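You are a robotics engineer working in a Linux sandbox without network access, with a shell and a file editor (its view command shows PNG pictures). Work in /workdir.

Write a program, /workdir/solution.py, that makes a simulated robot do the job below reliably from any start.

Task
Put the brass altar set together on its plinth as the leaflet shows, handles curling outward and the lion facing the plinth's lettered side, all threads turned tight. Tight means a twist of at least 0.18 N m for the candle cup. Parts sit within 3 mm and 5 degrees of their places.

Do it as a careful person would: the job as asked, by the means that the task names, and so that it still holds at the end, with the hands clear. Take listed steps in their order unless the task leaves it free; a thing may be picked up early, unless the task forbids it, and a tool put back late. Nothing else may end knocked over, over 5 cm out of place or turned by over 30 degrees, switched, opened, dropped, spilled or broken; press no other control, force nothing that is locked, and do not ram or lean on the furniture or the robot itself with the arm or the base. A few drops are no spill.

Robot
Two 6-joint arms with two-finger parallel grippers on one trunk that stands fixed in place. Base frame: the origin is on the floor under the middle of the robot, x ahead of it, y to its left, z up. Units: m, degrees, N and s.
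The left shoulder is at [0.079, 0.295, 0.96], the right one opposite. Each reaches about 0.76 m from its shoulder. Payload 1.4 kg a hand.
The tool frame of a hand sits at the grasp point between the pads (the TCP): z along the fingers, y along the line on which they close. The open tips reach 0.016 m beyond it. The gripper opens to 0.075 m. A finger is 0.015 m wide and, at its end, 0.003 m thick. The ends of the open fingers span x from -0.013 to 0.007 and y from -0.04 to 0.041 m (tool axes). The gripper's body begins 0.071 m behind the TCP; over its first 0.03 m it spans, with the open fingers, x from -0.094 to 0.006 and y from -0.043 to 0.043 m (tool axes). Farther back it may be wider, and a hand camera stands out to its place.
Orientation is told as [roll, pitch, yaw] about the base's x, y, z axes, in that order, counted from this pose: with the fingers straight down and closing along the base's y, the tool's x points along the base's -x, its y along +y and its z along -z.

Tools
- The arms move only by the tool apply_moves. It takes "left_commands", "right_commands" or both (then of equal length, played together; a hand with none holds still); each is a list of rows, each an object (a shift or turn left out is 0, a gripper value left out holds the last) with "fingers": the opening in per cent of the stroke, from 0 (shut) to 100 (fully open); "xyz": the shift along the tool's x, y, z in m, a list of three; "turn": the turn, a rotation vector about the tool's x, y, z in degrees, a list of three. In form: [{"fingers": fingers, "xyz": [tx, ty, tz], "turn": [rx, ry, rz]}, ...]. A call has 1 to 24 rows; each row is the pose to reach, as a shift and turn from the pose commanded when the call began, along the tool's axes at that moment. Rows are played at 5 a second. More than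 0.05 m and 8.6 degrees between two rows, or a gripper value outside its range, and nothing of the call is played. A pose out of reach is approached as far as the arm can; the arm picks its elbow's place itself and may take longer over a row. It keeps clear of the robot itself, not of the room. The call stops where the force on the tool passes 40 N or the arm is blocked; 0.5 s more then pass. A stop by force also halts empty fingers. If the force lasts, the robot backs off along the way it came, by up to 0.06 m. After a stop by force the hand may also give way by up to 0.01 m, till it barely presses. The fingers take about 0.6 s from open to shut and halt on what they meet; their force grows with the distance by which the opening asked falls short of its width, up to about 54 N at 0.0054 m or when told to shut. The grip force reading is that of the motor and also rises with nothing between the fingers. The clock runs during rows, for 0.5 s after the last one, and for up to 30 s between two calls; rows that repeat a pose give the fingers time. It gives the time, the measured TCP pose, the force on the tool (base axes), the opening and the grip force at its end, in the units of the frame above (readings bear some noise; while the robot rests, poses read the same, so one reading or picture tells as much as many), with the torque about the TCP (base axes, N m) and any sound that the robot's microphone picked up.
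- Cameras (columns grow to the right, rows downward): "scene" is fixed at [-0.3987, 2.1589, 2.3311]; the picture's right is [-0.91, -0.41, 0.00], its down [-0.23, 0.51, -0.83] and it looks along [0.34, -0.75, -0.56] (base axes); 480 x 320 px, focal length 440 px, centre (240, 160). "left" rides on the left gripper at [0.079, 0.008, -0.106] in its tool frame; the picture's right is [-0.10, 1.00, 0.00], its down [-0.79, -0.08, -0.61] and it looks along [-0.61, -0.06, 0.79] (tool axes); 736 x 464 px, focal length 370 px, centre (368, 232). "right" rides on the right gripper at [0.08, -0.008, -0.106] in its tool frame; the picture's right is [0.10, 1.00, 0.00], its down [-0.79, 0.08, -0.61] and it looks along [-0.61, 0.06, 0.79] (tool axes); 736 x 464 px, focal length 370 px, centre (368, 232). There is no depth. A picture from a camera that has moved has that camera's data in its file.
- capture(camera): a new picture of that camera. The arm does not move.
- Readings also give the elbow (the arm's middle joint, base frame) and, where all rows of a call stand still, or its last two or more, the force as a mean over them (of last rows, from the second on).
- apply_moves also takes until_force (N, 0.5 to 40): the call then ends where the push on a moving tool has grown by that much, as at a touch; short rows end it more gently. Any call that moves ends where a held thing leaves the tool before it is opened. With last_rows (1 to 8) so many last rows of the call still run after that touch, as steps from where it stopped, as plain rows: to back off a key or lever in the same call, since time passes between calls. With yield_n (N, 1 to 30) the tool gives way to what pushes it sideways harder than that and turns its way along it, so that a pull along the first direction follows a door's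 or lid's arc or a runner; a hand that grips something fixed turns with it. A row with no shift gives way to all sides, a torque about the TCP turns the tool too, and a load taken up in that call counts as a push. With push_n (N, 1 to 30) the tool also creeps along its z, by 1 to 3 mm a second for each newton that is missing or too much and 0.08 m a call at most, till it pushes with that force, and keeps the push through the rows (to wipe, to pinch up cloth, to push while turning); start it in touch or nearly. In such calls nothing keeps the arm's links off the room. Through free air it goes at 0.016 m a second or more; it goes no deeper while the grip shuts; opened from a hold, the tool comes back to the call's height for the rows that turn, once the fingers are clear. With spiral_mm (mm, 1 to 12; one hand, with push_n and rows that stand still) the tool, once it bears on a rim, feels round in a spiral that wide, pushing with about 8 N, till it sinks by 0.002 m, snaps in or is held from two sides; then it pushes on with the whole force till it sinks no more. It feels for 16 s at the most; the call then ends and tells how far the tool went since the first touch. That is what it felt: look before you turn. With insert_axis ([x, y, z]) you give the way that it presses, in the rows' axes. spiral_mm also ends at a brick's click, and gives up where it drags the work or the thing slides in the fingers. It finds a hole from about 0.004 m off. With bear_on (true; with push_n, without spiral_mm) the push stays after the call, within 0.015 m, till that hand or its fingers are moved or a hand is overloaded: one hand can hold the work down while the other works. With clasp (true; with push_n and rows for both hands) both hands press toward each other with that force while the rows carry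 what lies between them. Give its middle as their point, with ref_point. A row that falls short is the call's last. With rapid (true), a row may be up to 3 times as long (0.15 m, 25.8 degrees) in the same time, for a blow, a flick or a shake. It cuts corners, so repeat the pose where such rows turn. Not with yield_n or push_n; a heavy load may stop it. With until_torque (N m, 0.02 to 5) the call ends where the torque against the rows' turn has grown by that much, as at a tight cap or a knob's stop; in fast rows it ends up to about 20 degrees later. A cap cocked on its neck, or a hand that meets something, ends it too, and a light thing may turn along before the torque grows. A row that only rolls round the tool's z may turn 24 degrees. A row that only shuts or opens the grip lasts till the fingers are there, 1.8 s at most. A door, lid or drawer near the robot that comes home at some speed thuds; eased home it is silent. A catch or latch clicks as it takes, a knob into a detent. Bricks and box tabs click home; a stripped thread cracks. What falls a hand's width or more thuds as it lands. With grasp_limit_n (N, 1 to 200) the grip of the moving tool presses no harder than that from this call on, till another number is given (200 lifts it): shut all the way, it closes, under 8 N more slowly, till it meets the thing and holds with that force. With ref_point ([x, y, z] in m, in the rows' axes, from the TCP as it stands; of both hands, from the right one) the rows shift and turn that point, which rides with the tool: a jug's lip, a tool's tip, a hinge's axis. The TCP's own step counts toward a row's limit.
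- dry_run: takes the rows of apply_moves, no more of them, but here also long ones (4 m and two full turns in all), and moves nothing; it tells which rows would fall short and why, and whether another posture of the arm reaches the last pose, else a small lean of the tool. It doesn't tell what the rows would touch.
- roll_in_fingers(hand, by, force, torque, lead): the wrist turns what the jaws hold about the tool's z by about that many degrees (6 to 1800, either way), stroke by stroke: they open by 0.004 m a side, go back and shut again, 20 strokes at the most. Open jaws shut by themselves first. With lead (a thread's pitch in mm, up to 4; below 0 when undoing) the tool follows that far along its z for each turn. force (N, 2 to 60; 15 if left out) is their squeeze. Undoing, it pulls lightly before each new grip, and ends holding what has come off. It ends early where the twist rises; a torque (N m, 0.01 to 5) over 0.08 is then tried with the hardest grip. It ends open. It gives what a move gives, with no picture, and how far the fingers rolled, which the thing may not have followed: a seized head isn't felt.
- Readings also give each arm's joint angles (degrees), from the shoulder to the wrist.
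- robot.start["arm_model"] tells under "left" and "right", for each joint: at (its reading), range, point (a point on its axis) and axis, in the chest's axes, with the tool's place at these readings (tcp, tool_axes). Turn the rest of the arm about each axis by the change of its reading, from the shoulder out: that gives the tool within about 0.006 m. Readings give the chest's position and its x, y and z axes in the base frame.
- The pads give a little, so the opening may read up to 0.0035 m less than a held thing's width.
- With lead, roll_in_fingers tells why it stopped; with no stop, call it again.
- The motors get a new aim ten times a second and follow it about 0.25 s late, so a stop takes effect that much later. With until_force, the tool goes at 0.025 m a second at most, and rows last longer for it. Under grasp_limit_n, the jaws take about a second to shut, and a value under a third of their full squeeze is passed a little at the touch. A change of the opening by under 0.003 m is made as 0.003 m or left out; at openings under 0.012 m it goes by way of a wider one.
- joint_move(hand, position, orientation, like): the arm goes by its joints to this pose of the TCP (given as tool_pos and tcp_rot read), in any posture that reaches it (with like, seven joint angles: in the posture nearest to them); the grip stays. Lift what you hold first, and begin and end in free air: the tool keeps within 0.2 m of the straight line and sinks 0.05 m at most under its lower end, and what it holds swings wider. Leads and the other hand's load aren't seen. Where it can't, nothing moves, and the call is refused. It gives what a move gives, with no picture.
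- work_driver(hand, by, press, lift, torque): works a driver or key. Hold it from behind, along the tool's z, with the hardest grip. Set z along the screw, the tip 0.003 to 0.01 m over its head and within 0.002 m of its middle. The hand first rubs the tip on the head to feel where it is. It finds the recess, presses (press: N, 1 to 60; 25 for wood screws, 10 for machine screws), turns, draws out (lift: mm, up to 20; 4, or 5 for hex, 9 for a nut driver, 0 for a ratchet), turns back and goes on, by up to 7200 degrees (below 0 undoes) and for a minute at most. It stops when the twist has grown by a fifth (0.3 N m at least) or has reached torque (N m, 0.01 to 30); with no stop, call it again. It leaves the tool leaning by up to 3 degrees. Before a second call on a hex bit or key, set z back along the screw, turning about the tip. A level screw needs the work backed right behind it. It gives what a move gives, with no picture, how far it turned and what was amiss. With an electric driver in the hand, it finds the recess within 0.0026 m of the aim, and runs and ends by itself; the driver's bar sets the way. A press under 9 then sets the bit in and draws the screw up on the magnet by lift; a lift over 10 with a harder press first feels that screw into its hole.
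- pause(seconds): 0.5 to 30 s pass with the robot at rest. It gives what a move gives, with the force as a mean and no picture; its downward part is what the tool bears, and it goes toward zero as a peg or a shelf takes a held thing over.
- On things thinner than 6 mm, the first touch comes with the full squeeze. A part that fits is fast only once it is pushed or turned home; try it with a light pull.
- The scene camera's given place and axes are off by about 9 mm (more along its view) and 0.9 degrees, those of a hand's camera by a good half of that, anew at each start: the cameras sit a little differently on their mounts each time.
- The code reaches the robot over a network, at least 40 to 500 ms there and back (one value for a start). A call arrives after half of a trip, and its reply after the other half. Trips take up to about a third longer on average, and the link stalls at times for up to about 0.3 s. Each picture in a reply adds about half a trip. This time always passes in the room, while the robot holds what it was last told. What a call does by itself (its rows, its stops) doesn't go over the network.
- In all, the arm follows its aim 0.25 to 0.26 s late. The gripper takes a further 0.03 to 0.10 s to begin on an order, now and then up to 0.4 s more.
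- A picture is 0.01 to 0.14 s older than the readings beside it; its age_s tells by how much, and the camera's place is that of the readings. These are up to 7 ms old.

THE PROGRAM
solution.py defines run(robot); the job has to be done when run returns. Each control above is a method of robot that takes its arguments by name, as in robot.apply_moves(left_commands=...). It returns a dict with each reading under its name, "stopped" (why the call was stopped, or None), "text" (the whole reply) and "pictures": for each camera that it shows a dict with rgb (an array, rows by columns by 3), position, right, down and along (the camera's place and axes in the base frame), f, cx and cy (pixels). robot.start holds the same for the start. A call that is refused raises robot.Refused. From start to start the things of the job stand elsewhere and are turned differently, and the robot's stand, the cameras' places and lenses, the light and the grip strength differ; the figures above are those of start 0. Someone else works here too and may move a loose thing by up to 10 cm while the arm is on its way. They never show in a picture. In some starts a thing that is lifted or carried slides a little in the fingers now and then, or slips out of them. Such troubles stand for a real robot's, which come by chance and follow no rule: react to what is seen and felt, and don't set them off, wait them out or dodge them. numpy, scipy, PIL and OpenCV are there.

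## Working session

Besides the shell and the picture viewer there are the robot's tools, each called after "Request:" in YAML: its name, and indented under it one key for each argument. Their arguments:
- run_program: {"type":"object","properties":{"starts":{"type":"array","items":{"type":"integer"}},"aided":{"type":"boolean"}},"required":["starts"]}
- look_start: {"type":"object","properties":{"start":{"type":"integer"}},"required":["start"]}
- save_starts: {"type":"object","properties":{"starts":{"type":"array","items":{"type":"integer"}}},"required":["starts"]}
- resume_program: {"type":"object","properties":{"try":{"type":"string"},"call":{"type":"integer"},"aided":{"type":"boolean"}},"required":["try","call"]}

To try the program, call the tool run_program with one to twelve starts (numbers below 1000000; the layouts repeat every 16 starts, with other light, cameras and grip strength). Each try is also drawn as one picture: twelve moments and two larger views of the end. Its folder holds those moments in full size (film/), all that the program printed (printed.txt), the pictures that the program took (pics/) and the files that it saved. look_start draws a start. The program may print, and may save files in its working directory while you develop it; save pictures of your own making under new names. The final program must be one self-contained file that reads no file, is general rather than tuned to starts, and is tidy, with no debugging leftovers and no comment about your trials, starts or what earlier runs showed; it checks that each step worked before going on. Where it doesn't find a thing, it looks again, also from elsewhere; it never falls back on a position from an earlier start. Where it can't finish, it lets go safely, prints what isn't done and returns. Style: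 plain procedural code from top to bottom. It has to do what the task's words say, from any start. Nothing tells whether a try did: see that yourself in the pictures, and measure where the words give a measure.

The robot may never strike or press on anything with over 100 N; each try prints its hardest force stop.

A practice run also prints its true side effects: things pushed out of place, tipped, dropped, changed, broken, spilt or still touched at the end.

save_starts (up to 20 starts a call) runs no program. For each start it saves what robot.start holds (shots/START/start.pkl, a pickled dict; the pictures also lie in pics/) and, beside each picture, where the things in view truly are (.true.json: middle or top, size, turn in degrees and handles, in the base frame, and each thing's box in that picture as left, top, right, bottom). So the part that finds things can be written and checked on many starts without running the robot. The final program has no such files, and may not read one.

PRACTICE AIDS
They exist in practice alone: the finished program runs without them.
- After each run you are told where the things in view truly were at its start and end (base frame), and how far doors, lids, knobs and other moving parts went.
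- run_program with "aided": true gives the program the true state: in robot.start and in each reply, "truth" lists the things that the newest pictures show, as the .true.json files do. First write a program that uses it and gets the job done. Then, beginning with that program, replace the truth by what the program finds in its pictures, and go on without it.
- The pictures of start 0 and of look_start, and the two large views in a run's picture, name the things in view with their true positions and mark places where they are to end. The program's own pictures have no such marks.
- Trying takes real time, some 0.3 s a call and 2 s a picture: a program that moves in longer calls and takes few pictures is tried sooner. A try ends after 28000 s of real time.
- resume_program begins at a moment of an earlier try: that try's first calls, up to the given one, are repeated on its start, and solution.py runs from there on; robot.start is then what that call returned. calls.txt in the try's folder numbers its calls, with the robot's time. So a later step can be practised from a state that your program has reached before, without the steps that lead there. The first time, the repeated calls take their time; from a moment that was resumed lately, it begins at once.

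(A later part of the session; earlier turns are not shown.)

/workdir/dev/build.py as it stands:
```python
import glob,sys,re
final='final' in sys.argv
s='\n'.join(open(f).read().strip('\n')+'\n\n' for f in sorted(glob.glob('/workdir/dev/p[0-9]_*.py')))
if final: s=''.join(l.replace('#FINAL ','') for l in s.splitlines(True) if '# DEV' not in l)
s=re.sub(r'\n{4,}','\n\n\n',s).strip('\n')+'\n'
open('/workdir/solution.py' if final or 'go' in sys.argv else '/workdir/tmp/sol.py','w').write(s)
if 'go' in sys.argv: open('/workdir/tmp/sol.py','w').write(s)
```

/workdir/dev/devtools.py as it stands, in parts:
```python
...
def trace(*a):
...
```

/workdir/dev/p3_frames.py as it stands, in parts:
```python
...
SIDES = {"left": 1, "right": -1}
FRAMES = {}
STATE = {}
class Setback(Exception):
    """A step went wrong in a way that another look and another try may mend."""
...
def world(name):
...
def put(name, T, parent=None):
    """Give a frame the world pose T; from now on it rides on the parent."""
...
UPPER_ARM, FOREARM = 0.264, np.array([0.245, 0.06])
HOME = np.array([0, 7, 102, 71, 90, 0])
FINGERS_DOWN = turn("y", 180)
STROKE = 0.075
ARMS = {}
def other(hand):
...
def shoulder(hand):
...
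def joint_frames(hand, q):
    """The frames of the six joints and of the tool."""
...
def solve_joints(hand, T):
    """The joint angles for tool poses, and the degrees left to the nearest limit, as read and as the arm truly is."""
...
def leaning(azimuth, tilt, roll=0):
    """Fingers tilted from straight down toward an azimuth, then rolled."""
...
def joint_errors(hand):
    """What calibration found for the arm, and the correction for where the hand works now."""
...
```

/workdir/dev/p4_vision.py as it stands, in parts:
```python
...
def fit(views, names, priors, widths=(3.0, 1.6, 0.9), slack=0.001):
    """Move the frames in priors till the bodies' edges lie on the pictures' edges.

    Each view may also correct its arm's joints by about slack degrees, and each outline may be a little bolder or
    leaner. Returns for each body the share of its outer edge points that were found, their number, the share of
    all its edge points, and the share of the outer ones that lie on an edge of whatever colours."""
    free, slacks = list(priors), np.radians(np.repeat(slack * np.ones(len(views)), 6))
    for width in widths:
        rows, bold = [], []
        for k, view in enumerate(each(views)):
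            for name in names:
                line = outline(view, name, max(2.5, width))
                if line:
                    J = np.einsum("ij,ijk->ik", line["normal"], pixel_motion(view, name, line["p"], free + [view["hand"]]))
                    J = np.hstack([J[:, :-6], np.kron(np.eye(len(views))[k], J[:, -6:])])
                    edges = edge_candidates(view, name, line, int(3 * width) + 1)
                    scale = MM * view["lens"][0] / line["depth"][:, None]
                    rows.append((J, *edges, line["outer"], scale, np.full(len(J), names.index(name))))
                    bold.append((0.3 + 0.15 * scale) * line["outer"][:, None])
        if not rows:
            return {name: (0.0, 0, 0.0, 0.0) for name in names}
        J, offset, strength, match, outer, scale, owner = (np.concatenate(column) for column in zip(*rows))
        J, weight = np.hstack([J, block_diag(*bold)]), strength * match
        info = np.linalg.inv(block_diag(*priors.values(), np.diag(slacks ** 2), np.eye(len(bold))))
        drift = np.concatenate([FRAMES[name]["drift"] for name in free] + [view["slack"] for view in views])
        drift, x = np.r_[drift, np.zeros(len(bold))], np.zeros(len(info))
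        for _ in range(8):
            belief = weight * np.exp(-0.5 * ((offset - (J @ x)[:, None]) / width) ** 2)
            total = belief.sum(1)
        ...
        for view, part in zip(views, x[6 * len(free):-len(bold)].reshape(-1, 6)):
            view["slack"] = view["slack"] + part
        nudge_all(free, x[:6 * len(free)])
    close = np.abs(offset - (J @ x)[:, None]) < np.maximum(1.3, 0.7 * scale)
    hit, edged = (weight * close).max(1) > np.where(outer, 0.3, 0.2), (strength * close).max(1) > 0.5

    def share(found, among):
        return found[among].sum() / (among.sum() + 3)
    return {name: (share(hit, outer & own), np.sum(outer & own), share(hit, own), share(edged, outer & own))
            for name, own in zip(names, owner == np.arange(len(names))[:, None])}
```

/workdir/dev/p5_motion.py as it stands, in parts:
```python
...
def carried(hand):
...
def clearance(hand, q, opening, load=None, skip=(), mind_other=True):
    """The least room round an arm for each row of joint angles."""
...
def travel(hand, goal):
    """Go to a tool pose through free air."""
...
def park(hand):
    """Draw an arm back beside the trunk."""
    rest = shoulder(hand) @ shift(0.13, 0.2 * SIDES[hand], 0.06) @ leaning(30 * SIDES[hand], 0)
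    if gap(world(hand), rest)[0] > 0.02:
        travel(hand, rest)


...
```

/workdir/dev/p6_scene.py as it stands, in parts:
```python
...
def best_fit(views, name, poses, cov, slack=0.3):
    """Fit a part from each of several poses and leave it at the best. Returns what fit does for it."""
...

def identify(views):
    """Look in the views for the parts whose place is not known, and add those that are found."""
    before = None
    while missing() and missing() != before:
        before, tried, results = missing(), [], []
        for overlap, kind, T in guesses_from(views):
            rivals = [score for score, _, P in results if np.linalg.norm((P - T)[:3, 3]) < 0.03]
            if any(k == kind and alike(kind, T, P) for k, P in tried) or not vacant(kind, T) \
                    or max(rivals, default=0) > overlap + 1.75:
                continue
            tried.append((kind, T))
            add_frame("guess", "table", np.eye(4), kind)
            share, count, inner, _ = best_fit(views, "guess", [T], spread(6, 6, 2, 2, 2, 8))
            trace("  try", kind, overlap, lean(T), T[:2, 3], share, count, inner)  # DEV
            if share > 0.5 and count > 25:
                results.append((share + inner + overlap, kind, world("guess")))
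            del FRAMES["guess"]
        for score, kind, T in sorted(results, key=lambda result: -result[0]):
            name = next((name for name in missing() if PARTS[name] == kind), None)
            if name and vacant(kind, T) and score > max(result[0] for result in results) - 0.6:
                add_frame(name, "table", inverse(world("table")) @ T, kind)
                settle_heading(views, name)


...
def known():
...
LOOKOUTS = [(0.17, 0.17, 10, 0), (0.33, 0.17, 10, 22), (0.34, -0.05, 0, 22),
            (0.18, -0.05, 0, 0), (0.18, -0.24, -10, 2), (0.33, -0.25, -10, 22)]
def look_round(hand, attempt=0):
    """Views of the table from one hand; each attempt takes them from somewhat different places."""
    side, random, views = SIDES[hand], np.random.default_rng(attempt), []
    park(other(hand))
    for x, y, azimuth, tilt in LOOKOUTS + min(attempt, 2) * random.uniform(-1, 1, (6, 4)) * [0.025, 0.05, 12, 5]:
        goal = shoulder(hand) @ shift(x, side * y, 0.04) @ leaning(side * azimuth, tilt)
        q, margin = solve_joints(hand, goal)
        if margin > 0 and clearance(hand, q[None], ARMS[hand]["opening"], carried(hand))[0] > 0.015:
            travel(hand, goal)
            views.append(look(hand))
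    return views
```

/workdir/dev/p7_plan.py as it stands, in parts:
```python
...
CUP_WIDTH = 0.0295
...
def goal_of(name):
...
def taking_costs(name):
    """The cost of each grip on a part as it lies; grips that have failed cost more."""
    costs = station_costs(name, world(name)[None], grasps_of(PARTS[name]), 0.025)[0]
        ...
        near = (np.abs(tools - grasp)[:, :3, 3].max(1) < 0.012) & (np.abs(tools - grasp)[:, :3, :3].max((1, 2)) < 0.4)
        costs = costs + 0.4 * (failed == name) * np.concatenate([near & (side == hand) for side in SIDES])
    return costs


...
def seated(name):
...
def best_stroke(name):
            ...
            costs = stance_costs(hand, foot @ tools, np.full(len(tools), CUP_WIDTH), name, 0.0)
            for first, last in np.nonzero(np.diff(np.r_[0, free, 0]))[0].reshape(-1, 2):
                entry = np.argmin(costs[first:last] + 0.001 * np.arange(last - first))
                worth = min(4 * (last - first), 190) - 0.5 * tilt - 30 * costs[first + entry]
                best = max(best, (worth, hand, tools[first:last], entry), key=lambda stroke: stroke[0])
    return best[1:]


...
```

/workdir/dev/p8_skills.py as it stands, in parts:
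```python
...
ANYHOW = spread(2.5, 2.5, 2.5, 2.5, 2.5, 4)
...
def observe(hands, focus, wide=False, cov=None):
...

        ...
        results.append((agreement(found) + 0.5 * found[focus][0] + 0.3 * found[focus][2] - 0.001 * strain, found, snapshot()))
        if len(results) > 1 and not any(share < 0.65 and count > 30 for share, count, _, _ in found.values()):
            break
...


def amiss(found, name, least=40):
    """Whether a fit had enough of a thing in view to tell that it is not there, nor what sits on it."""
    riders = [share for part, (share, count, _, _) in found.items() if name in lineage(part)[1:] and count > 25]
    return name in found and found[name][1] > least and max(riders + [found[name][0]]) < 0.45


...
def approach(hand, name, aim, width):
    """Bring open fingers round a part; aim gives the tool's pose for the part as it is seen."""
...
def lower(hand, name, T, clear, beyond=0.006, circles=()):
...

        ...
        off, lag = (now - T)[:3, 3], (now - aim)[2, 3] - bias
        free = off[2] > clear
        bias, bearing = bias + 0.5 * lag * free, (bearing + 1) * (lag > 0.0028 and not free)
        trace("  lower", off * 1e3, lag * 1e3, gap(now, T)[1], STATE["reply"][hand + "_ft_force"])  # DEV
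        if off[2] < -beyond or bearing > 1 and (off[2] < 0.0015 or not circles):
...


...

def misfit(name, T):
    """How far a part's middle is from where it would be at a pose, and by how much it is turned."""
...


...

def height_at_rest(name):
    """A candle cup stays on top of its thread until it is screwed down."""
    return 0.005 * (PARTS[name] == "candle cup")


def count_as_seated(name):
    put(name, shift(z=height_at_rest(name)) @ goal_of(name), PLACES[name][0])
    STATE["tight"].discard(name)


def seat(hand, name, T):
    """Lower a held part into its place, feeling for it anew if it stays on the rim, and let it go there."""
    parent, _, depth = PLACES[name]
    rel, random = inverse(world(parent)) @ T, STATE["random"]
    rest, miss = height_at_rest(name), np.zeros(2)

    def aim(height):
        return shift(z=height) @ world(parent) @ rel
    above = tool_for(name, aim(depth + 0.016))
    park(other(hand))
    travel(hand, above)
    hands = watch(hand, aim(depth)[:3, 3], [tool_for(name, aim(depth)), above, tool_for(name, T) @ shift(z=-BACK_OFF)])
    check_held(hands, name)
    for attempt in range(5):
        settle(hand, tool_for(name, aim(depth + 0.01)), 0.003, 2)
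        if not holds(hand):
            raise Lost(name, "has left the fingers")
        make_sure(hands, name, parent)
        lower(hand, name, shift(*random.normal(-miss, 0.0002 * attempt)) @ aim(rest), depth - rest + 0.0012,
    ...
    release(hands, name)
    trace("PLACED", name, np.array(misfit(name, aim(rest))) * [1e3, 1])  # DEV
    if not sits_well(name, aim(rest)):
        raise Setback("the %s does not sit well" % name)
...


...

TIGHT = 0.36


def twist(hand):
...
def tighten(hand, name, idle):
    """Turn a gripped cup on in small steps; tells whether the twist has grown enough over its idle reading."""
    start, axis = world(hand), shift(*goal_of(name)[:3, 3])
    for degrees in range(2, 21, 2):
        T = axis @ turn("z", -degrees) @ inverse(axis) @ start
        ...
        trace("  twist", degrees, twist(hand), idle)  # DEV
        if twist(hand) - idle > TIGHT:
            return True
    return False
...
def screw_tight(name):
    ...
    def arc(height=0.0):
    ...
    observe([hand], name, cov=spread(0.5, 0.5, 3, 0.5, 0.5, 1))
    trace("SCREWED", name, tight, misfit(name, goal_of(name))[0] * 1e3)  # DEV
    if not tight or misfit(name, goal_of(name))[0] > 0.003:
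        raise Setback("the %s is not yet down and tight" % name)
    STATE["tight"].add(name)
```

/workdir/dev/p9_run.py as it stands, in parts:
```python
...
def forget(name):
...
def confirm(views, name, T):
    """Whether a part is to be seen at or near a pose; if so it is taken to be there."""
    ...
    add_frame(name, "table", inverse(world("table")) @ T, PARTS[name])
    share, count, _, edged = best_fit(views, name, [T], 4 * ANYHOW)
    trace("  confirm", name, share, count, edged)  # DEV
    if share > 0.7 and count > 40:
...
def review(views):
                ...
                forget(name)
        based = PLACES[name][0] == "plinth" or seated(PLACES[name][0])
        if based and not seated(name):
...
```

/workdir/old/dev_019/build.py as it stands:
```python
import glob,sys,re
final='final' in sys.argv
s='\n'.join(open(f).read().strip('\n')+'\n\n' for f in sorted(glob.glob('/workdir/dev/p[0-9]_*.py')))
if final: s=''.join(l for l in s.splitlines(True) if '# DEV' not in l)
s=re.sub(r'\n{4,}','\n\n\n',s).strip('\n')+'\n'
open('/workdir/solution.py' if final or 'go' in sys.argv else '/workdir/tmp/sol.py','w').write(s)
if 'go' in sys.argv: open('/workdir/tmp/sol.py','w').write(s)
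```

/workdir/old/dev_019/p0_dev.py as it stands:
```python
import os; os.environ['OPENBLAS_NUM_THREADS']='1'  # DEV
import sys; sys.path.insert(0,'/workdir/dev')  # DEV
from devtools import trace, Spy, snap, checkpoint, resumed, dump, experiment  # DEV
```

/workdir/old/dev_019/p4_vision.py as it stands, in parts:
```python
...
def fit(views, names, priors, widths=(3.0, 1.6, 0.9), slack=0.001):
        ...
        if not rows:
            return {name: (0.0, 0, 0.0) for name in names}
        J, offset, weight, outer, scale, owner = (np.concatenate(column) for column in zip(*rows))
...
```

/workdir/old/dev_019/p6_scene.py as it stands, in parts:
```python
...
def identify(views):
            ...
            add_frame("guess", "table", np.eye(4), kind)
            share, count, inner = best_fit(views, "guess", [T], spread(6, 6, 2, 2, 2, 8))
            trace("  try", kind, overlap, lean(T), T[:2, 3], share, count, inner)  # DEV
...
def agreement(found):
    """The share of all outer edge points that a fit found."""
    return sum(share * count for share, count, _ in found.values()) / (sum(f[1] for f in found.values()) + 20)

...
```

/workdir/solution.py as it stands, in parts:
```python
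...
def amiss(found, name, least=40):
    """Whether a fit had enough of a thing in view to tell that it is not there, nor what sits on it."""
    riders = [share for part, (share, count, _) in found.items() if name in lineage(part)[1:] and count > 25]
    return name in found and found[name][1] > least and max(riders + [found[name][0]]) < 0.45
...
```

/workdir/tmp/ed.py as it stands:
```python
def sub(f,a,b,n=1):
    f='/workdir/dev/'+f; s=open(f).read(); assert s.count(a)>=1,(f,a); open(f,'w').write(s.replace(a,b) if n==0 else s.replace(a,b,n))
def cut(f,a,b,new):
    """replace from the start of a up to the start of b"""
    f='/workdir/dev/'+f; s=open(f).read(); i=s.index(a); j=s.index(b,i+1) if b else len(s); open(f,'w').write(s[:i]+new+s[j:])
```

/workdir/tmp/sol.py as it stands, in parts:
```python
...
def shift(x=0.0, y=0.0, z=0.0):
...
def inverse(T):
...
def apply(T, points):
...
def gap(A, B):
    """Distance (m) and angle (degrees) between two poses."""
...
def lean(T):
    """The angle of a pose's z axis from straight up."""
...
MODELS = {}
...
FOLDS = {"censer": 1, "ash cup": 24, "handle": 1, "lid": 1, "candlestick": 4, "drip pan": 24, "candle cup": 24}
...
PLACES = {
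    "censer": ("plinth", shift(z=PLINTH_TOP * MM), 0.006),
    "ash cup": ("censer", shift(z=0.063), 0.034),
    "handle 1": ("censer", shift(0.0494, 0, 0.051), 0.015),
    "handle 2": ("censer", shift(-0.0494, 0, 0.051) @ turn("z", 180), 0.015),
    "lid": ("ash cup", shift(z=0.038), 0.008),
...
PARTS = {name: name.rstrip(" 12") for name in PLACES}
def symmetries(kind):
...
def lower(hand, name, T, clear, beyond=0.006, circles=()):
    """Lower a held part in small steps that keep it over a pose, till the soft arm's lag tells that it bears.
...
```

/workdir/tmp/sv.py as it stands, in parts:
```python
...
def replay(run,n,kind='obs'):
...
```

```bash
cd /workdir && python3 - <<'E'
import sys; sys.path.insert(0,'tmp')
from ed import *
sub('p4_vision.py','''(0.0, 0, 0.0, 0.0)''','''(0.0, 0, 0.0)''')
sub('p4_vision.py','''    return {name: (share(hit, outer & own), np.sum(outer & own), share(hit, own), share(edged, outer & own))
''','''    return {name: (max(share(hit, outer & own), share(edged, outer & own) - 0.22), sum(outer & own), share(hit, own))
''')
sub('p4_vision.py','''Returns for each body the share of its outer edge points that were found, their number, the share of
    all its edge points, and the share of the outer ones that lie on an edge of whatever colours."""''','''Returns for each body the share of its outer edge points that were found (before a ground of like colour,
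    any edge counts, but for less), their number, and the share of all its edge points."""''')
sub('p6_scene.py','share, count, inner, _ = best_fit(views, "guess"','share, count, inner = best_fit(views, "guess"')
sub('p8_skills.py','for share, count, _, _ in found.values()','for share, count, _ in found.values()')
sub('p8_skills.py','for part, (share, count, _, _) in found.items()','for part, (share, count, _) in found.items()')
sub('p9_run.py','share, count, _, edged = best_fit(views, name, [T], 4 * ANYHOW)\n    trace("  confirm", name, share, count, edged)','share, count, _ = best_fit(views, name, [T], 4 * ANYHOW)\n    trace("  confirm", name, share, count)')
# review: speculative seats
cut('p9_run.py','''        based = PLACES[name][0] == "plinth"''','    identify(views)\n    for name in known():','''        if not seated(name) and (PLACES[name][0] == "plinth" or seated(PLACES[name][0])):
            if name not in FRAMES and confirm(views, name, goal_of(name)) and height_over_place(name) < -0.004:
                forget(name)
            if name in FRAMES and sits_well(name):
                count_as_seated(name)
''')
cut('p8_skills.py','def misfit(name, T):','def seat(hand','''def height_at_rest(name):
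    """A candle cup stays on top of its thread until it is screwed down."""
    return 0.005 * (PARTS[name] == "candle cup")


def height_over_place(name):
    return (world(name) - goal_of(name))[2, 3]


def proper_pose(name):
    """A part's place; for a candle cup, at the height that it has reached on its thread."""
    return shift(z=np.clip(height_over_place(name), 0, height_at_rest(name))) @ goal_of(name)


def sits_well(name):
    kind, T = PARTS[name], proper_pose(name)
    centre, like = MODELS[kind]["centre"], T @ symmetries(kind)
    degrees = lean(inverse(T) @ world(name)) if FOLDS[kind] > 4 else min(gap(world(name), P)[1] for P in like)
    trace("  misfit", name, 1e3 * (apply(world(name), centre) - apply(T, centre)), degrees)  # DEV
    return np.linalg.norm(apply(world(name), centre) - apply(T, centre)) < 0.003 and degrees < 3.5


def count_as_seated(name):
    put(name, proper_pose(name), PLACES[name][0])
    STATE["tight"].discard(name)


''')
sub('p8_skills.py','''    trace("PLACED", name, np.array(misfit(name, aim(rest))) * [1e3, 1])  # DEV
    if not sits_well(name, aim(rest)):''','''    trace("PLACED", name)  # DEV
    if not sits_well(name):''')
sub('p8_skills.py','''    trace("SCREWED", name, tight, misfit(name, goal_of(name))[0] * 1e3)  # DEV
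    if not tight or misfit(name, goal_of(name))[0] > 0.003:
        raise Setback("the %s is not yet down and tight" % name)
''','''    trace("SCREWED", name, tight, height_over_place(name) * 1e3)  # DEV
    if not tight or height_over_place(name) > 0.0025:
        raise Setback("the %s is not yet down and tight" % name)
    STATE["failures"].pop()
''')
sub('p8_skills.py','''    park(other(hand))
    approach(hand, name, lambda: arc()[entry], CUP_WIDTH)
''','''    park(other(hand))
    STATE["failures"].append((name, hand, stroke[entry]))
    approach(hand, name, lambda: arc()[entry], CUP_WIDTH)
''')
sub('p7_plan.py','''                worth = min(4 * (last - first), 190) - 0.5 * tilt - 30 * costs[first + entry]
''','''                worth = min(4 * (last - first), 190) - 0.5 * tilt - 30 * costs[first + entry] - 25 * failed
''')
sub('p7_plan.py','''            for first, last in np.nonzero(np.diff(np.r_[0, free, 0]))[0].reshape(-1, 2):
''','''            failed = sum(tried[:2] == (name, hand) and abs(lean(tried[2]) - lean(tools[0])) < 1 for tried in STATE["failures"])
            for first, last in np.nonzero(np.diff(np.r_[0, free, 0]))[0].reshape(-1, 2):
''')
sub('p7_plan.py','costs = costs + 0.4 * (failed == name)','costs = costs + 0.6 * (failed == name)')
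# tighten
sub('p8_skills.py','''TIGHT = 0.36
''','''# The twist that counts as tight, in N m: read twice in a row, or once.
TIGHT, SURELY_TIGHT = 0.26, 0.38
''')
sub('p8_skills.py','''    start, axis = world(hand), shift(*goal_of(name)[:3, 3])
''','''    start, axis, twists = world(hand), shift(*goal_of(name)[:3, 3]), [0.0]
''')
sub('p8_skills.py','''        if twist(hand) - idle > TIGHT:
''','''        twists.append(twist(hand) - idle)
        if twists[-1] > SURELY_TIGHT or min(twists[-2:]) > TIGHT:
''')
# lower: bounded bias
sub('p8_skills.py','''        free = off[2] > clear
        bias, bearing = bias + 0.5 * lag * free, (bearing + 1) * (lag > 0.0028 and not free)
''','''        free = off[2] > clear and lag < 0.004
        bias, bearing = np.clip(bias + 0.5 * lag * free, -0.003, 0.003), (bearing + 1) * (lag > 0.0028 and not free)
''')
# park and lookouts
sub('p5_motion.py','''    rest = shoulder(hand) @ shift(0.13, 0.2 * SIDES[hand], 0.06) @ leaning(30 * SIDES[hand], 0)
''','''    rest = joint_frames(hand, PARKED + joint_errors(hand))[-1]
''')
sub('p3_frames.py','''HOME = np.array([0, 7, 102, 71, 90, 0])
''','''HOME, PARKED = np.array([0, 7, 102, 71, 90, 0]), np.array([-52, -3, 100, 70, 90, -25])
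''')
sub('p6_scene.py','''        goal = shoulder(hand) @ shift(x, side * y, 0.04) @ leaning(side * azimuth, tilt)
        q, margin = solve_joints(hand, goal)
        if margin > 0 and clearance(hand, q[None], ARMS[hand]["opening"], carried(hand))[0] > 0.015:
            travel(hand, goal)
''','''        goals = shoulder(hand) @ shift(x, side * y, 0.04) @ leaning(side * azimuth, tilt + np.arange(0, 21, 4))
        q, margin = solve_joints(hand, goals)
        fine = (margin > 3) & (clearance(hand, q, ARMS[hand]["opening"], carried(hand)) > 0.015)
        if fine.any():
            travel(hand, goals[fine.argmax()])
''')
E
grep -n misfit dev/*.py; grep -h '  lower' runs/0{29,30}_start*/trace.txt | awk '{gsub(/[\[\]]/," "); if ($7>32 ) print $8}' | sort -n | awk '{a[NR]=$1} END{print NR, a[1], a[int(NR*0.01)], a[int(NR*.5)], a[int(NR*0.7)],a[NR]}'
cat > tmp/t33.py <<'E'
from sv import *
replay('030_start17',685,'ck')
for h in SIDES:
    T=joint_frames(h,PARKED+joint_errors(h))[-1]; print(h,T[:3,3],180-lean(T),solve_joints(h,T)[1],clearance(h,(PARKED+joint_errors(h))[None],STROKE))
    side=SIDES[h]
    for x, y, azimuth, tilt in LOOKOUTS:
        goals = shoulder(h) @ shift(x, side * y, 0.04) @ leaning(side * azimuth, tilt + np.arange(0, 21, 4)); print(solve_joints(h,goals)[1])
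E
cd tmp; python3 t33.py
for f in ../runs/0{29,30}_start{16,20,31,34,17,22,24}/trace.txt; do [ -f $f ] && grep -h '  lower' $f; done | awk '{gsub(/[\[\]]/," "); if ($7>20 ) print $8}' | sort -n | awk '{a[NR]=$1} END{print NR, a[1], a[int(NR*0.01)], a[int(NR*.5)], a[int(NR*0.99)],a[NR]}'
```

```text
dev/p8_skills.py:246:    trace("  misfit", name, 1e3 * (apply(world(name), centre) - apply(T, centre)), degrees)  # DEV
198 -3.24 -3.24 1.47 3.29 6.18
left [0.21 0.54 1.01] 17.677740523825122 17.99999999999997 [0.08]
[ 3.66  6.78  9.9  13.   16.09 19.15]
[22.95 28.56 34.15 39.75 45.4  51.12]
[25.03 30.39 35.77 41.17 46.61 52.13]
[ 3.64  6.55  9.47 12.4  15.33 18.25]
[ 3.01  6.48  9.91 13.3  16.68 20.03]
[17.38 23.47 29.43 35.33 41.24 47.21]
right [ 0.21 -0.53  1.01] 14.882079975264759 18.00000000000003 [0.08]
[ 6.24  9.21 12.16 15.09 18.   20.88]
[25.98 31.4  36.82 42.27 47.77 53.34]
[27.77 32.97 38.19 43.44 48.74 54.11]
[ 5.84  8.6  11.37 14.14 16.9  19.65]
[ 5.74  9.04 12.31 15.54 18.74 21.92]
[20.37 26.24 32.01 37.75 43.51 49.35]
314 -3.91 -3.24 0.02 3.12 4.46
```

```bash
cd /workdir && python3 - <<'E'
import sys; sys.path.insert(0,'tmp')
from ed import *
sub('p8_skills.py','free = off[2] > clear and lag < 0.004','free = off[2] > clear and lag < 0.006')
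E
python3 dev/build.py go; cat tmp/res.sh; ls runs/030_start19/ck | tr '\n' ' '; bash tmp/res.sh 030_start19 113; sed -n 112,114p runs/030_start19/calls.txt
```

```text
# res.sh RUN CALL : prepare resume
ls /workdir/runs/$1*/ck/$(printf %04d $2).pkl > /workdir/tmp/resume.txt; cat /workdir/tmp/resume.txt; python3 /workdir/dev/build.py go
0028.pkl 0059.pkl 0100.pkl 0113.pkl 0143.pkl /workdir/runs/030_start19/ck/0113.pkl
112 188.6 s capture
113 190.7 s apply_moves
114 192.1 s apply_moves
```

Request:
resume_program:
  try: "030_start19"
  call: 113

```text
start 19: the program ran to its end; ended at 1473 s after 718 calls; force stops 0; side effects: none; picture: runs/031_start19/film.png
truly, at the start (base frame, m): wooden plinth middle [0.505, 0.15, 0.757], turned -90.0 degrees; brass censer middle [0.659, 0.326, 0.788], turned -81.0 degrees; copper ash cup middle [0.51, 0.418, 0.763], turned -8.0 degrees; lion lid middle [0.364, 0.343, 0.771], turned -115.0 degrees; curled handle middle [0.402, 0.211, 0.747], turned -169.0 degrees; drip pan middle [0.358, -0.043, 0.748], turned -135.0 degrees; curled handle middle [0.649, 0.107, 0.747], turned 111.0 degrees; brass candlestick middle [0.637, -0.192, 0.806], turned 137.0 degrees; drip pan middle [0.489, -0.153, 0.748], turned -23.0 degrees; candle cup middle [0.614, 0.208, 0.755], turned 34.0 degrees; candle cup middle [0.39, 0.057, 0.755], turned -165.0 degrees
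truly, at the end (base frame, m): wooden plinth middle [0.505, 0.15, 0.757], turned -90.0 degrees; brass censer middle [0.506, 0.15, 0.815], turned -90.0 degrees; copper ash cup middle [0.506, 0.15, 0.853], turned 62.0 degrees; lion lid middle [0.507, 0.151, 0.899], turned -89.0 degrees; curled handle middle [0.505, 0.205, 0.86], turned 92.0 degrees; brass candlestick middle [0.505, 0.02, 0.832], turned -92.0 degrees; drip pan middle [0.506, 0.279, 0.879], turned -25.0 degrees; curled handle middle [0.506, 0.096, 0.86], turned -90.0 degrees; brass candlestick middle [0.505, 0.28, 0.832], turned 178.0 degrees; drip pan middle [0.506, 0.02, 0.879], turned -55.0 degrees; candle cup middle [0.505, 0.28, 0.905], turned 56.0 degrees; candle cup middle [0.505, 0.02, 0.905], turned -142.0 degrees
The altar set is put together.
```

```bash
cd /workdir && grep -E "MOVE|SETB|misfit|SCREW|DRAW|SHORT|stopped|forget|confirm|seated" runs/031_start19/trace.txt | cut -c1-110 | head -60 | awk '/misfit/ && /^\[(8|7)[0-9][0-9] /{next} {print}' | tail -48
```

```text
[144 232 180]   confirm ash cup 0.00 307
[144 232 180] forget ash cup
[144 232 180]   confirm ash cup 0.90 214
[144 232 180] forget ash cup
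[144 232 180]   misfit handle 1 [ 152.6     6.27 -121.12] 165.15
[144 232 180]   misfit handle 2 [-101.58   18.85 -120.31] 126.44
[144 232 180]   misfit candlestick 1 [  37.7  -352.22  -26.53] 25.86
[144 232 180]   misfit candlestick 2 [ 131.37 -472.66  -27.17] 43.13
[144 232 183] MOVE ash cup left place 0.45 58.00 17.45 64.64
[188 304 259] seated? [ 0.28 -0.43  0.2 ] 1.25
[193 310 267]   misfit ash cup [ 0.4  -0.47  0.01] 0.91
[193 310 270] MOVE handle 1 left other hand 2.95 8.00 40.30 56.20
[225 367 330] MOVE handle 1 right place 0.19 14.00 57.16 61.00
[256 418 406] seated? [0.2  0.13 0.8 ] 0.44
[261 423 415]   misfit handle 1 [-0.1   0.49  0.81] 0.73
[261 423 417] MOVE handle 2 left place 2.54 9.00 9.97 79.69
[304 500 505] seated? [ 1.   -0.4   1.08] 0.83
[309 505 518]   misfit handle 2 [ 0.23 -0.48  1.23] 2.09
[309 505 518] MOVE lid left place 0.04 20.00 30.01 29.77
[343 566 591] seated? [ 0.03  0.14 -0.07] 0.38
[348 572 605]   misfit lid [ 0.18  0.32 -0.18] 0.90
[348 572 606] MOVE candlestick 1 right place 0.53 25.00 40.00 39.95
[382 632 689] seated? [ 0.53 -0.2   0.51] 0.41
[387 639 705]   misfit candlestick 1 [ 0.85 -0.13  0.17] 0.26
[387 639 709] MOVE candlestick 2 right place 1.49 24.00 79.96 79.92
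[425 718 796] seated? [0.35 0.09 4.32] 0.46
[449 744 836] seated? [-0.94  0.18  1.17] 0.89
[454 750 845]   misfit candlestick 2 [-0.65 -0.47  0.52] 0.40
[454 750 846] MOVE drip pan 1 right place 0.28 23.80 35.00 34.92
[496 814 941] seated? [ 1.   -0.13 -0.09] 0.54
[501 820 952]   misfit drip pan 1 [ 0.8  -0.22 -0.38] 0.58
[501 820 952] MOVE drip pan 2 left place 0.27 23.80 35.32 34.87
[547 890 1041] seated? [ 1.07  0.32 -0.41] 0.44
[552 897 1058]   misfit drip pan 2 [-0.17  0.38 -0.58] 0.53
[552 897 1114] MOVE candle cup 1 left table 1.27 29.50 30.96 30.95
[584 971 1183] MOVE candle cup 1 right place 0.17 29.50 34.42 44.92
[621 1026 1262] seated? [ 0.2   0.34 -0.46] 0.84
[626 1032 1274]   misfit candle cup 1 [ 0.28  0.63 -0.  ] 0.49
[626 1032 1274] SCREW left 132 40.00 6
[692 1193 1534] stopped stopped in row 8 (left hand): the torque grew by the amount asked; the
[702 1203 1550] SCREWED candle cup 1 True -0.25
[702 1203 1551] MOVE candle cup 2 left place 0.00 29.50 35.00 35.03
[738 1254 1632] seated? [-0.16 -0.12 -0.79] 1.20
[743 1261 1645] SCREW left 184 20.00 19
[794 1403 1887] stopped stopped in row 8 (left hand): the torque grew by the amount asked; the
[803 1412 1903] SCREWED candle cup 2 True -0.47
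```

Request:
run_program:
  starts: [25,26,29,30]

```text
start 25: the program ran to its end; ended at 1378 s after 806 calls; force stops 0; side effects: none; picture: runs/032_start25/film.png
truly, at the start (base frame, m): wooden plinth middle [0.48, 0.063, 0.757], turned -88.0 degrees; brass censer middle [0.607, 0.4, 0.788], turned -177.0 degrees; copper ash cup middle [0.619, 0.107, 0.763], turned -102.0 degrees; lion lid middle [0.417, 0.418, 0.771], turned 163.0 degrees; curled handle middle [0.341, 0.325, 0.747], turned 78.0 degrees; brass candlestick middle [0.594, -0.188, 0.806], turned -156.0 degrees; drip pan middle [0.63, -0.039, 0.748], turned 81.0 degrees; curled handle middle [0.603, 0.202, 0.747], turned -118.0 degrees; brass candlestick middle [0.484, -0.255, 0.806], turned -22.0 degrees; drip pan middle [0.547, -0.411, 0.748], turned -69.0 degrees; candle cup middle [0.325, -0.094, 0.755], turned -63.0 degrees; candle cup middle [0.38, 0.195, 0.755], turned -175.0 degrees
truly, at the end (base frame, m): wooden plinth middle [0.48, 0.063, 0.757], turned -88.0 degrees; brass censer middle [0.48, 0.064, 0.815], turned -88.0 degrees; copper ash cup middle [0.481, 0.063, 0.853], turned -99.0 degrees; lion lid middle [0.482, 0.063, 0.899], turned -88.0 degrees; curled handle middle [0.478, 0.118, 0.86], turned 93.0 degrees; brass candlestick middle [0.476, 0.193, 0.832], turned -180.0 degrees; drip pan middle [0.476, 0.194, 0.879], turned 68.0 degrees; curled handle middle [0.482, 0.009, 0.86], turned -88.0 degrees; brass candlestick middle [0.484, -0.067, 0.832], turned 0.0 degrees; drip pan middle [0.484, -0.066, 0.879], turned -7.0 degrees; candle cup middle [0.484, -0.067, 0.905], turned -135.0 degrees; candle cup middle [0.476, 0.193, 0.905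], turned -118.0 degrees
The altar set is put together.

start 26: the program ran to its end; ended at 1213 s after 755 calls; force stops 0; side effects: none; picture: runs/032_start26/film.png
truly, at the start (base frame, m): wooden plinth middle [0.505, 0.15, 0.757], turned -90.0 degrees; brass censer middle [0.495, 0.489, 0.788], turned 163.0 degrees; copper ash cup middle [0.391, 0.302, 0.763], turned 23.0 degrees; lion lid middle [0.379, 0.39, 0.771], turned -82.0 degrees; curled handle middle [0.404, 0.005, 0.747], turned 27.0 degrees; brass candlestick middle [0.695, -0.157, 0.806], turned -12.0 degrees; drip pan middle [0.375, -0.15, 0.748], turned 23.0 degrees; curled handle middle [0.302, 0.005, 0.747], turned 100.0 degrees; brass candlestick middle [0.629, -0.248, 0.806], turned 93.0 degrees; drip pan middle [0.434, -0.331, 0.748], turned -54.0 degrees; candle cup middle [0.6, -0.006, 0.755], turned 162.0 degrees; candle cup middle [0.471, -0.089, 0.755], turned -155.0 degrees; leaflet middle [0.732, 0.245, 0.873], turned -90.0 degrees
truly, at the end (base frame, m): wooden plinth middle [0.505, 0.15, 0.757], turned -90.0 degrees; brass censer middle [0.505, 0.15, 0.815], turned -91.0 degrees; copper ash cup middle [0.506, 0.151, 0.853], turned 52.0 degrees; lion lid middle [0.506, 0.152, 0.899], turned -91.0 degrees; curled handle middle [0.506, 0.205, 0.86], turned 87.0 degrees; brass candlestick middle [0.505, 0.28, 0.832], turned -2.0 degrees; drip pan middle [0.506, 0.279, 0.879], turned 52.0 degrees; curled handle middle [0.504, 0.096, 0.86], turned -91.0 degrees; brass candlestick middle [0.505, 0.02, 0.832], turned 88.0 degrees; drip pan middle [0.506, 0.02, 0.879], turned 35.0 degrees; candle cup middle [0.505, 0.28, 0.905], turned -134.0 degrees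; candle cup middle [0.505, 0.02, 0.905], turned 139.0 degrees
The altar set is put together.

start 29: the program ran to its end; ended at 1348 s after 895 calls; force stops 0; side effects: none; picture: runs/032_start29/film.png
truly, at the start (base frame, m): wooden plinth middle [0.554, 0.119, 0.757], turned -89.0 degrees; brass censer middle [0.596, 0.453, 0.788], turned 121.0 degrees; copper ash cup middle [0.433, 0.343, 0.763], turned -165.0 degrees; lion lid middle [0.676, 0.198, 0.771], turned 71.0 degrees; curled handle middle [0.362, 0.104, 0.747], turned -172.0 degrees; brass candlestick middle [0.68, -0.048, 0.806], turned 113.0 degrees; drip pan middle [0.414, -0.156, 0.748], turned 58.0 degrees; curled handle middle [0.572, -0.116, 0.747], turned -103.0 degrees; brass candlestick middle [0.568, -0.203, 0.806], turned -76.0 degrees; drip pan middle [0.484, -0.322, 0.748], turned 72.0 degrees; candle cup middle [0.424, 0.036, 0.755], turned -20.0 degrees; candle cup middle [0.398, 0.25, 0.755], turned -124.0 degrees
truly, at the end (base frame, m): wooden plinth middle [0.554, 0.119, 0.757], turned -89.0 degrees; brass censer middle [0.555, 0.118, 0.815], turned -89.0 degrees; copper ash cup middle [0.555, 0.118, 0.853], turned 120.0 degrees; lion lid middle [0.556, 0.118, 0.899], turned -89.0 degrees; curled handle middle [0.554, 0.173, 0.86], turned 90.0 degrees; brass candlestick middle [0.552, 0.249, 0.832], turned 91.0 degrees; drip pan middle [0.551, 0.249, 0.879], turned 112.0 degrees; curled handle middle [0.556, 0.064, 0.86], turned -90.0 degrees; brass candlestick middle [0.556, -0.011, 0.832], turned 0.0 degrees; drip pan middle [0.556, -0.011, 0.879], turned 70.0 degrees; candle cup middle [0.556, -0.011, 0.905], turned -158.0 degrees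; candle cup middle [0.552, 0.249, 0.905], turned 142.0 degrees
Setback: the right arm was stopped on its way: stopped in row 7 (right hand): the held thing left the tool; the commanded pose is now the measured one
The altar set is put together.

start 30: the program ran to its end; ended at 1337 s after 764 calls; force stops 0; side effects: none; picture: runs/032_start30/film.png
truly, at the start (base frame, m): wooden plinth middle [0.505, 0.2, 0.757], turned -90.0 degrees; brass censer middle [0.687, 0.551, 0.788], turned 150.0 degrees; copper ash cup middle [0.669, 0.269, 0.763], turned 162.0 degrees; lion lid middle [0.504, 0.451, 0.771], turned 103.0 degrees; curled handle middle [0.411, 0.28, 0.747], turned 170.0 degrees; brass candlestick middle [0.571, -0.034, 0.806], turned -77.0 degrees; drip pan middle [0.658, 0.095, 0.748], turned 154.0 degrees; curled handle middle [0.363, 0.02, 0.747], turned 41.0 degrees; brass candlestick middle [0.434, -0.199, 0.806], turned 113.0 degrees; drip pan middle [0.45, -0.087, 0.748], turned -147.0 degrees; candle cup middle [0.344, 0.13, 0.755], turned 130.0 degrees; candle cup middle [0.354, -0.133, 0.755], turned -90.0 degrees
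truly, at the end (base frame, m): wooden plinth middle [0.505, 0.2, 0.757], turned -90.0 degrees; brass censer middle [0.506, 0.201, 0.815], turned -90.0 degrees; copper ash cup middle [0.506, 0.2, 0.853], turned 145.0 degrees; lion lid middle [0.505, 0.2, 0.899], turned -90.0 degrees; curled handle middle [0.505, 0.255, 0.86], turned 88.0 degrees; brass candlestick middle [0.505, 0.33, 0.832], turned -92.0 degrees; drip pan middle [0.504, 0.33, 0.879], turned 166.0 degrees; curled handle middle [0.506, 0.144, 0.86], turned -90.0 degrees; brass candlestick middle [0.505, 0.07, 0.832], turned 88.0 degrees; drip pan middle [0.504, 0.07, 0.879], turned -164.0 degrees; candle cup middle [0.505, 0.33, 0.905], turned 141.0 degrees; candle cup middle [0.505, 0.07, 0.905], turned -148.0 degrees
The altar set is put together.
```

```bash
cd /workdir; cat dev/build.py; cat dev/p0_dev.py; python3 dev/build.py final; awk 'length>120{print FILENAME":"FNR": "length}' solution.py | wc -l; python3 -m pyflakes solution.py 2>&1 | head; for f in dev/p[1-9]*.py; do grep -v '# DEV' $f | awk -v f=$f 'length>120{print f": "$0}'; done; python3 dev/build.py go
```

```text
import glob,sys,re
final='final' in sys.argv
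s='\n'.join(open(f).read().strip('\n')+'\n\n' for f in sorted(glob.glob('/workdir/dev/p[0-9]_*.py')))
if final: s=''.join(l.replace('#FINAL ','') for l in s.splitlines(True) if '# DEV' not in l)
s=re.sub(r'\n{4,}','\n\n\n',s).strip('\n')+'\n'
open('/workdir/solution.py' if final or 'go' in sys.argv else '/workdir/tmp/sol.py','w').write(s)
if 'go' in sys.argv: open('/workdir/tmp/sol.py','w').write(s)
import os; os.environ['OPENBLAS_NUM_THREADS']='1'  # DEV
import sys, traceback; sys.path.insert(0,'/workdir/dev')  # DEV
from devtools import trace, Spy, snap, checkpoint, resumed, dump, experiment  # DEV
20
python3.13: No module named pyflakes
dev/p4_vision.py:         wood=ramp(hue, -40, -15) * ramp(red, 0.03, 0.13) * np.maximum(ramp(hue, 32, 22), ramp(hue, 55, 42) * ramp(depth, 0.5, 0.4)),
dev/p4_vision.py:     return dict(rgb=rgb, hand=hand, readings=readings, slack=np.zeros(6), lens=ARMS[hand]["lens"], faint=3 + 1.5 * grain,
dev/p4_vision.py:                 parts.append((paint_of(view, name), u, normal, pixel_motion(view, name, p, free).reshape(2 * len(p), -1)))
dev/p4_vision.py:                     J = np.einsum("ij,ijk->ik", line["normal"], pixel_motion(view, name, line["p"], free + [view["hand"]]))
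dev/p6_scene.py:         outline_area = cv2.contourArea(cv2.convexHull(np.float32(pixels(view, apply(shift(*foot) @ rest, model["hull"])))))
dev/p7_plan.py: # there (None for a bent stem), the places (x, z) on the pads that may take it, and a cost for grips that hold less well.
dev/p7_plan.py:     "candlestick": [((0, 0, 83), about_axis(span=90), 15.6, [(0, 7)], 0), ((0, 0, 102), about_axis(span=90), 24, [(0, 7)], 0.45),
dev/p7_plan.py:     "candle cup": [((0, 0, 25), np.eye(4), 29.5, [(0, 7), (2, 11)], 0), ((0, 0, 18.5), turn("x", 90), 37, [(0, 8), (0, 18)], 0.6)],
dev/p7_plan.py:             centre, T = shift(*np.array(point) * MM), combine(frames, pitches, about_axis(180), shift(-x * MM, 0, -z * MM))
dev/p7_plan.py:                 for opening, back, least in ((width * MM, 0, -1.6), (wide, 0, 0.8), (wide, 0.012, 0.8), (wide, 0.03, 0.8)):
dev/p7_plan.py:     usable = np.nonzero(apply(poses[0] @ T, [(0.085, 0, -0.118), (-0.044, 0, -0.15)])[..., 2].min(-1) > table_height() + 0.018)
dev/p7_plan.py:         room = room_from_things(apply(poses[k], coarse_skin(PARTS[name])), 0.0, [b for b in obstacles() if b != name]).min()
dev/p7_plan.py:         rests = [rest for rest in MODELS[kind]["rests"] if lean(rest) < 1 and kind != "handle" or rest is nearest_rest(name)]
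dev/p7_plan.py:             tilt, roll, past = (x.ravel() for x in np.meshgrid(np.arange(25, 76, 5), np.arange(-105, 106, 15), [12, 18, 24]))
dev/p7_plan.py:                 gaps = model_distance(model, apply(inverse(W) @ tools, points).reshape(-1, 3)).reshape(-1, len(radii)) - radii
dev/p7_plan.py:             q, margin = solve_joints(hand, np.array([shift(z=0.02), shift(z=-0.005), shift(*pull - 0.005 * UP)]) @ tools[:, None])
dev/p7_plan.py:             if good.any() and room_from_things(skin, 0.0, others, False).min() > 0.003 and inside_table(skin).min() > 0.02:
dev/p7_plan.py:     """A hand, its poses from a cup's foot along its longest clockwise stroke, and the one at which it comes and goes."""
dev/p7_plan.py:             failed = sum(tried[:2] == (name, hand) and abs(lean(tried[2]) - lean(tools[0])) < 1 for tried in STATE["failures"])
dev/p8_skills.py:         results.append((agreement(found) + 0.5 * found[focus][0] + 0.3 * found[focus][2] - 0.001 * strain, found, snapshot()))
```

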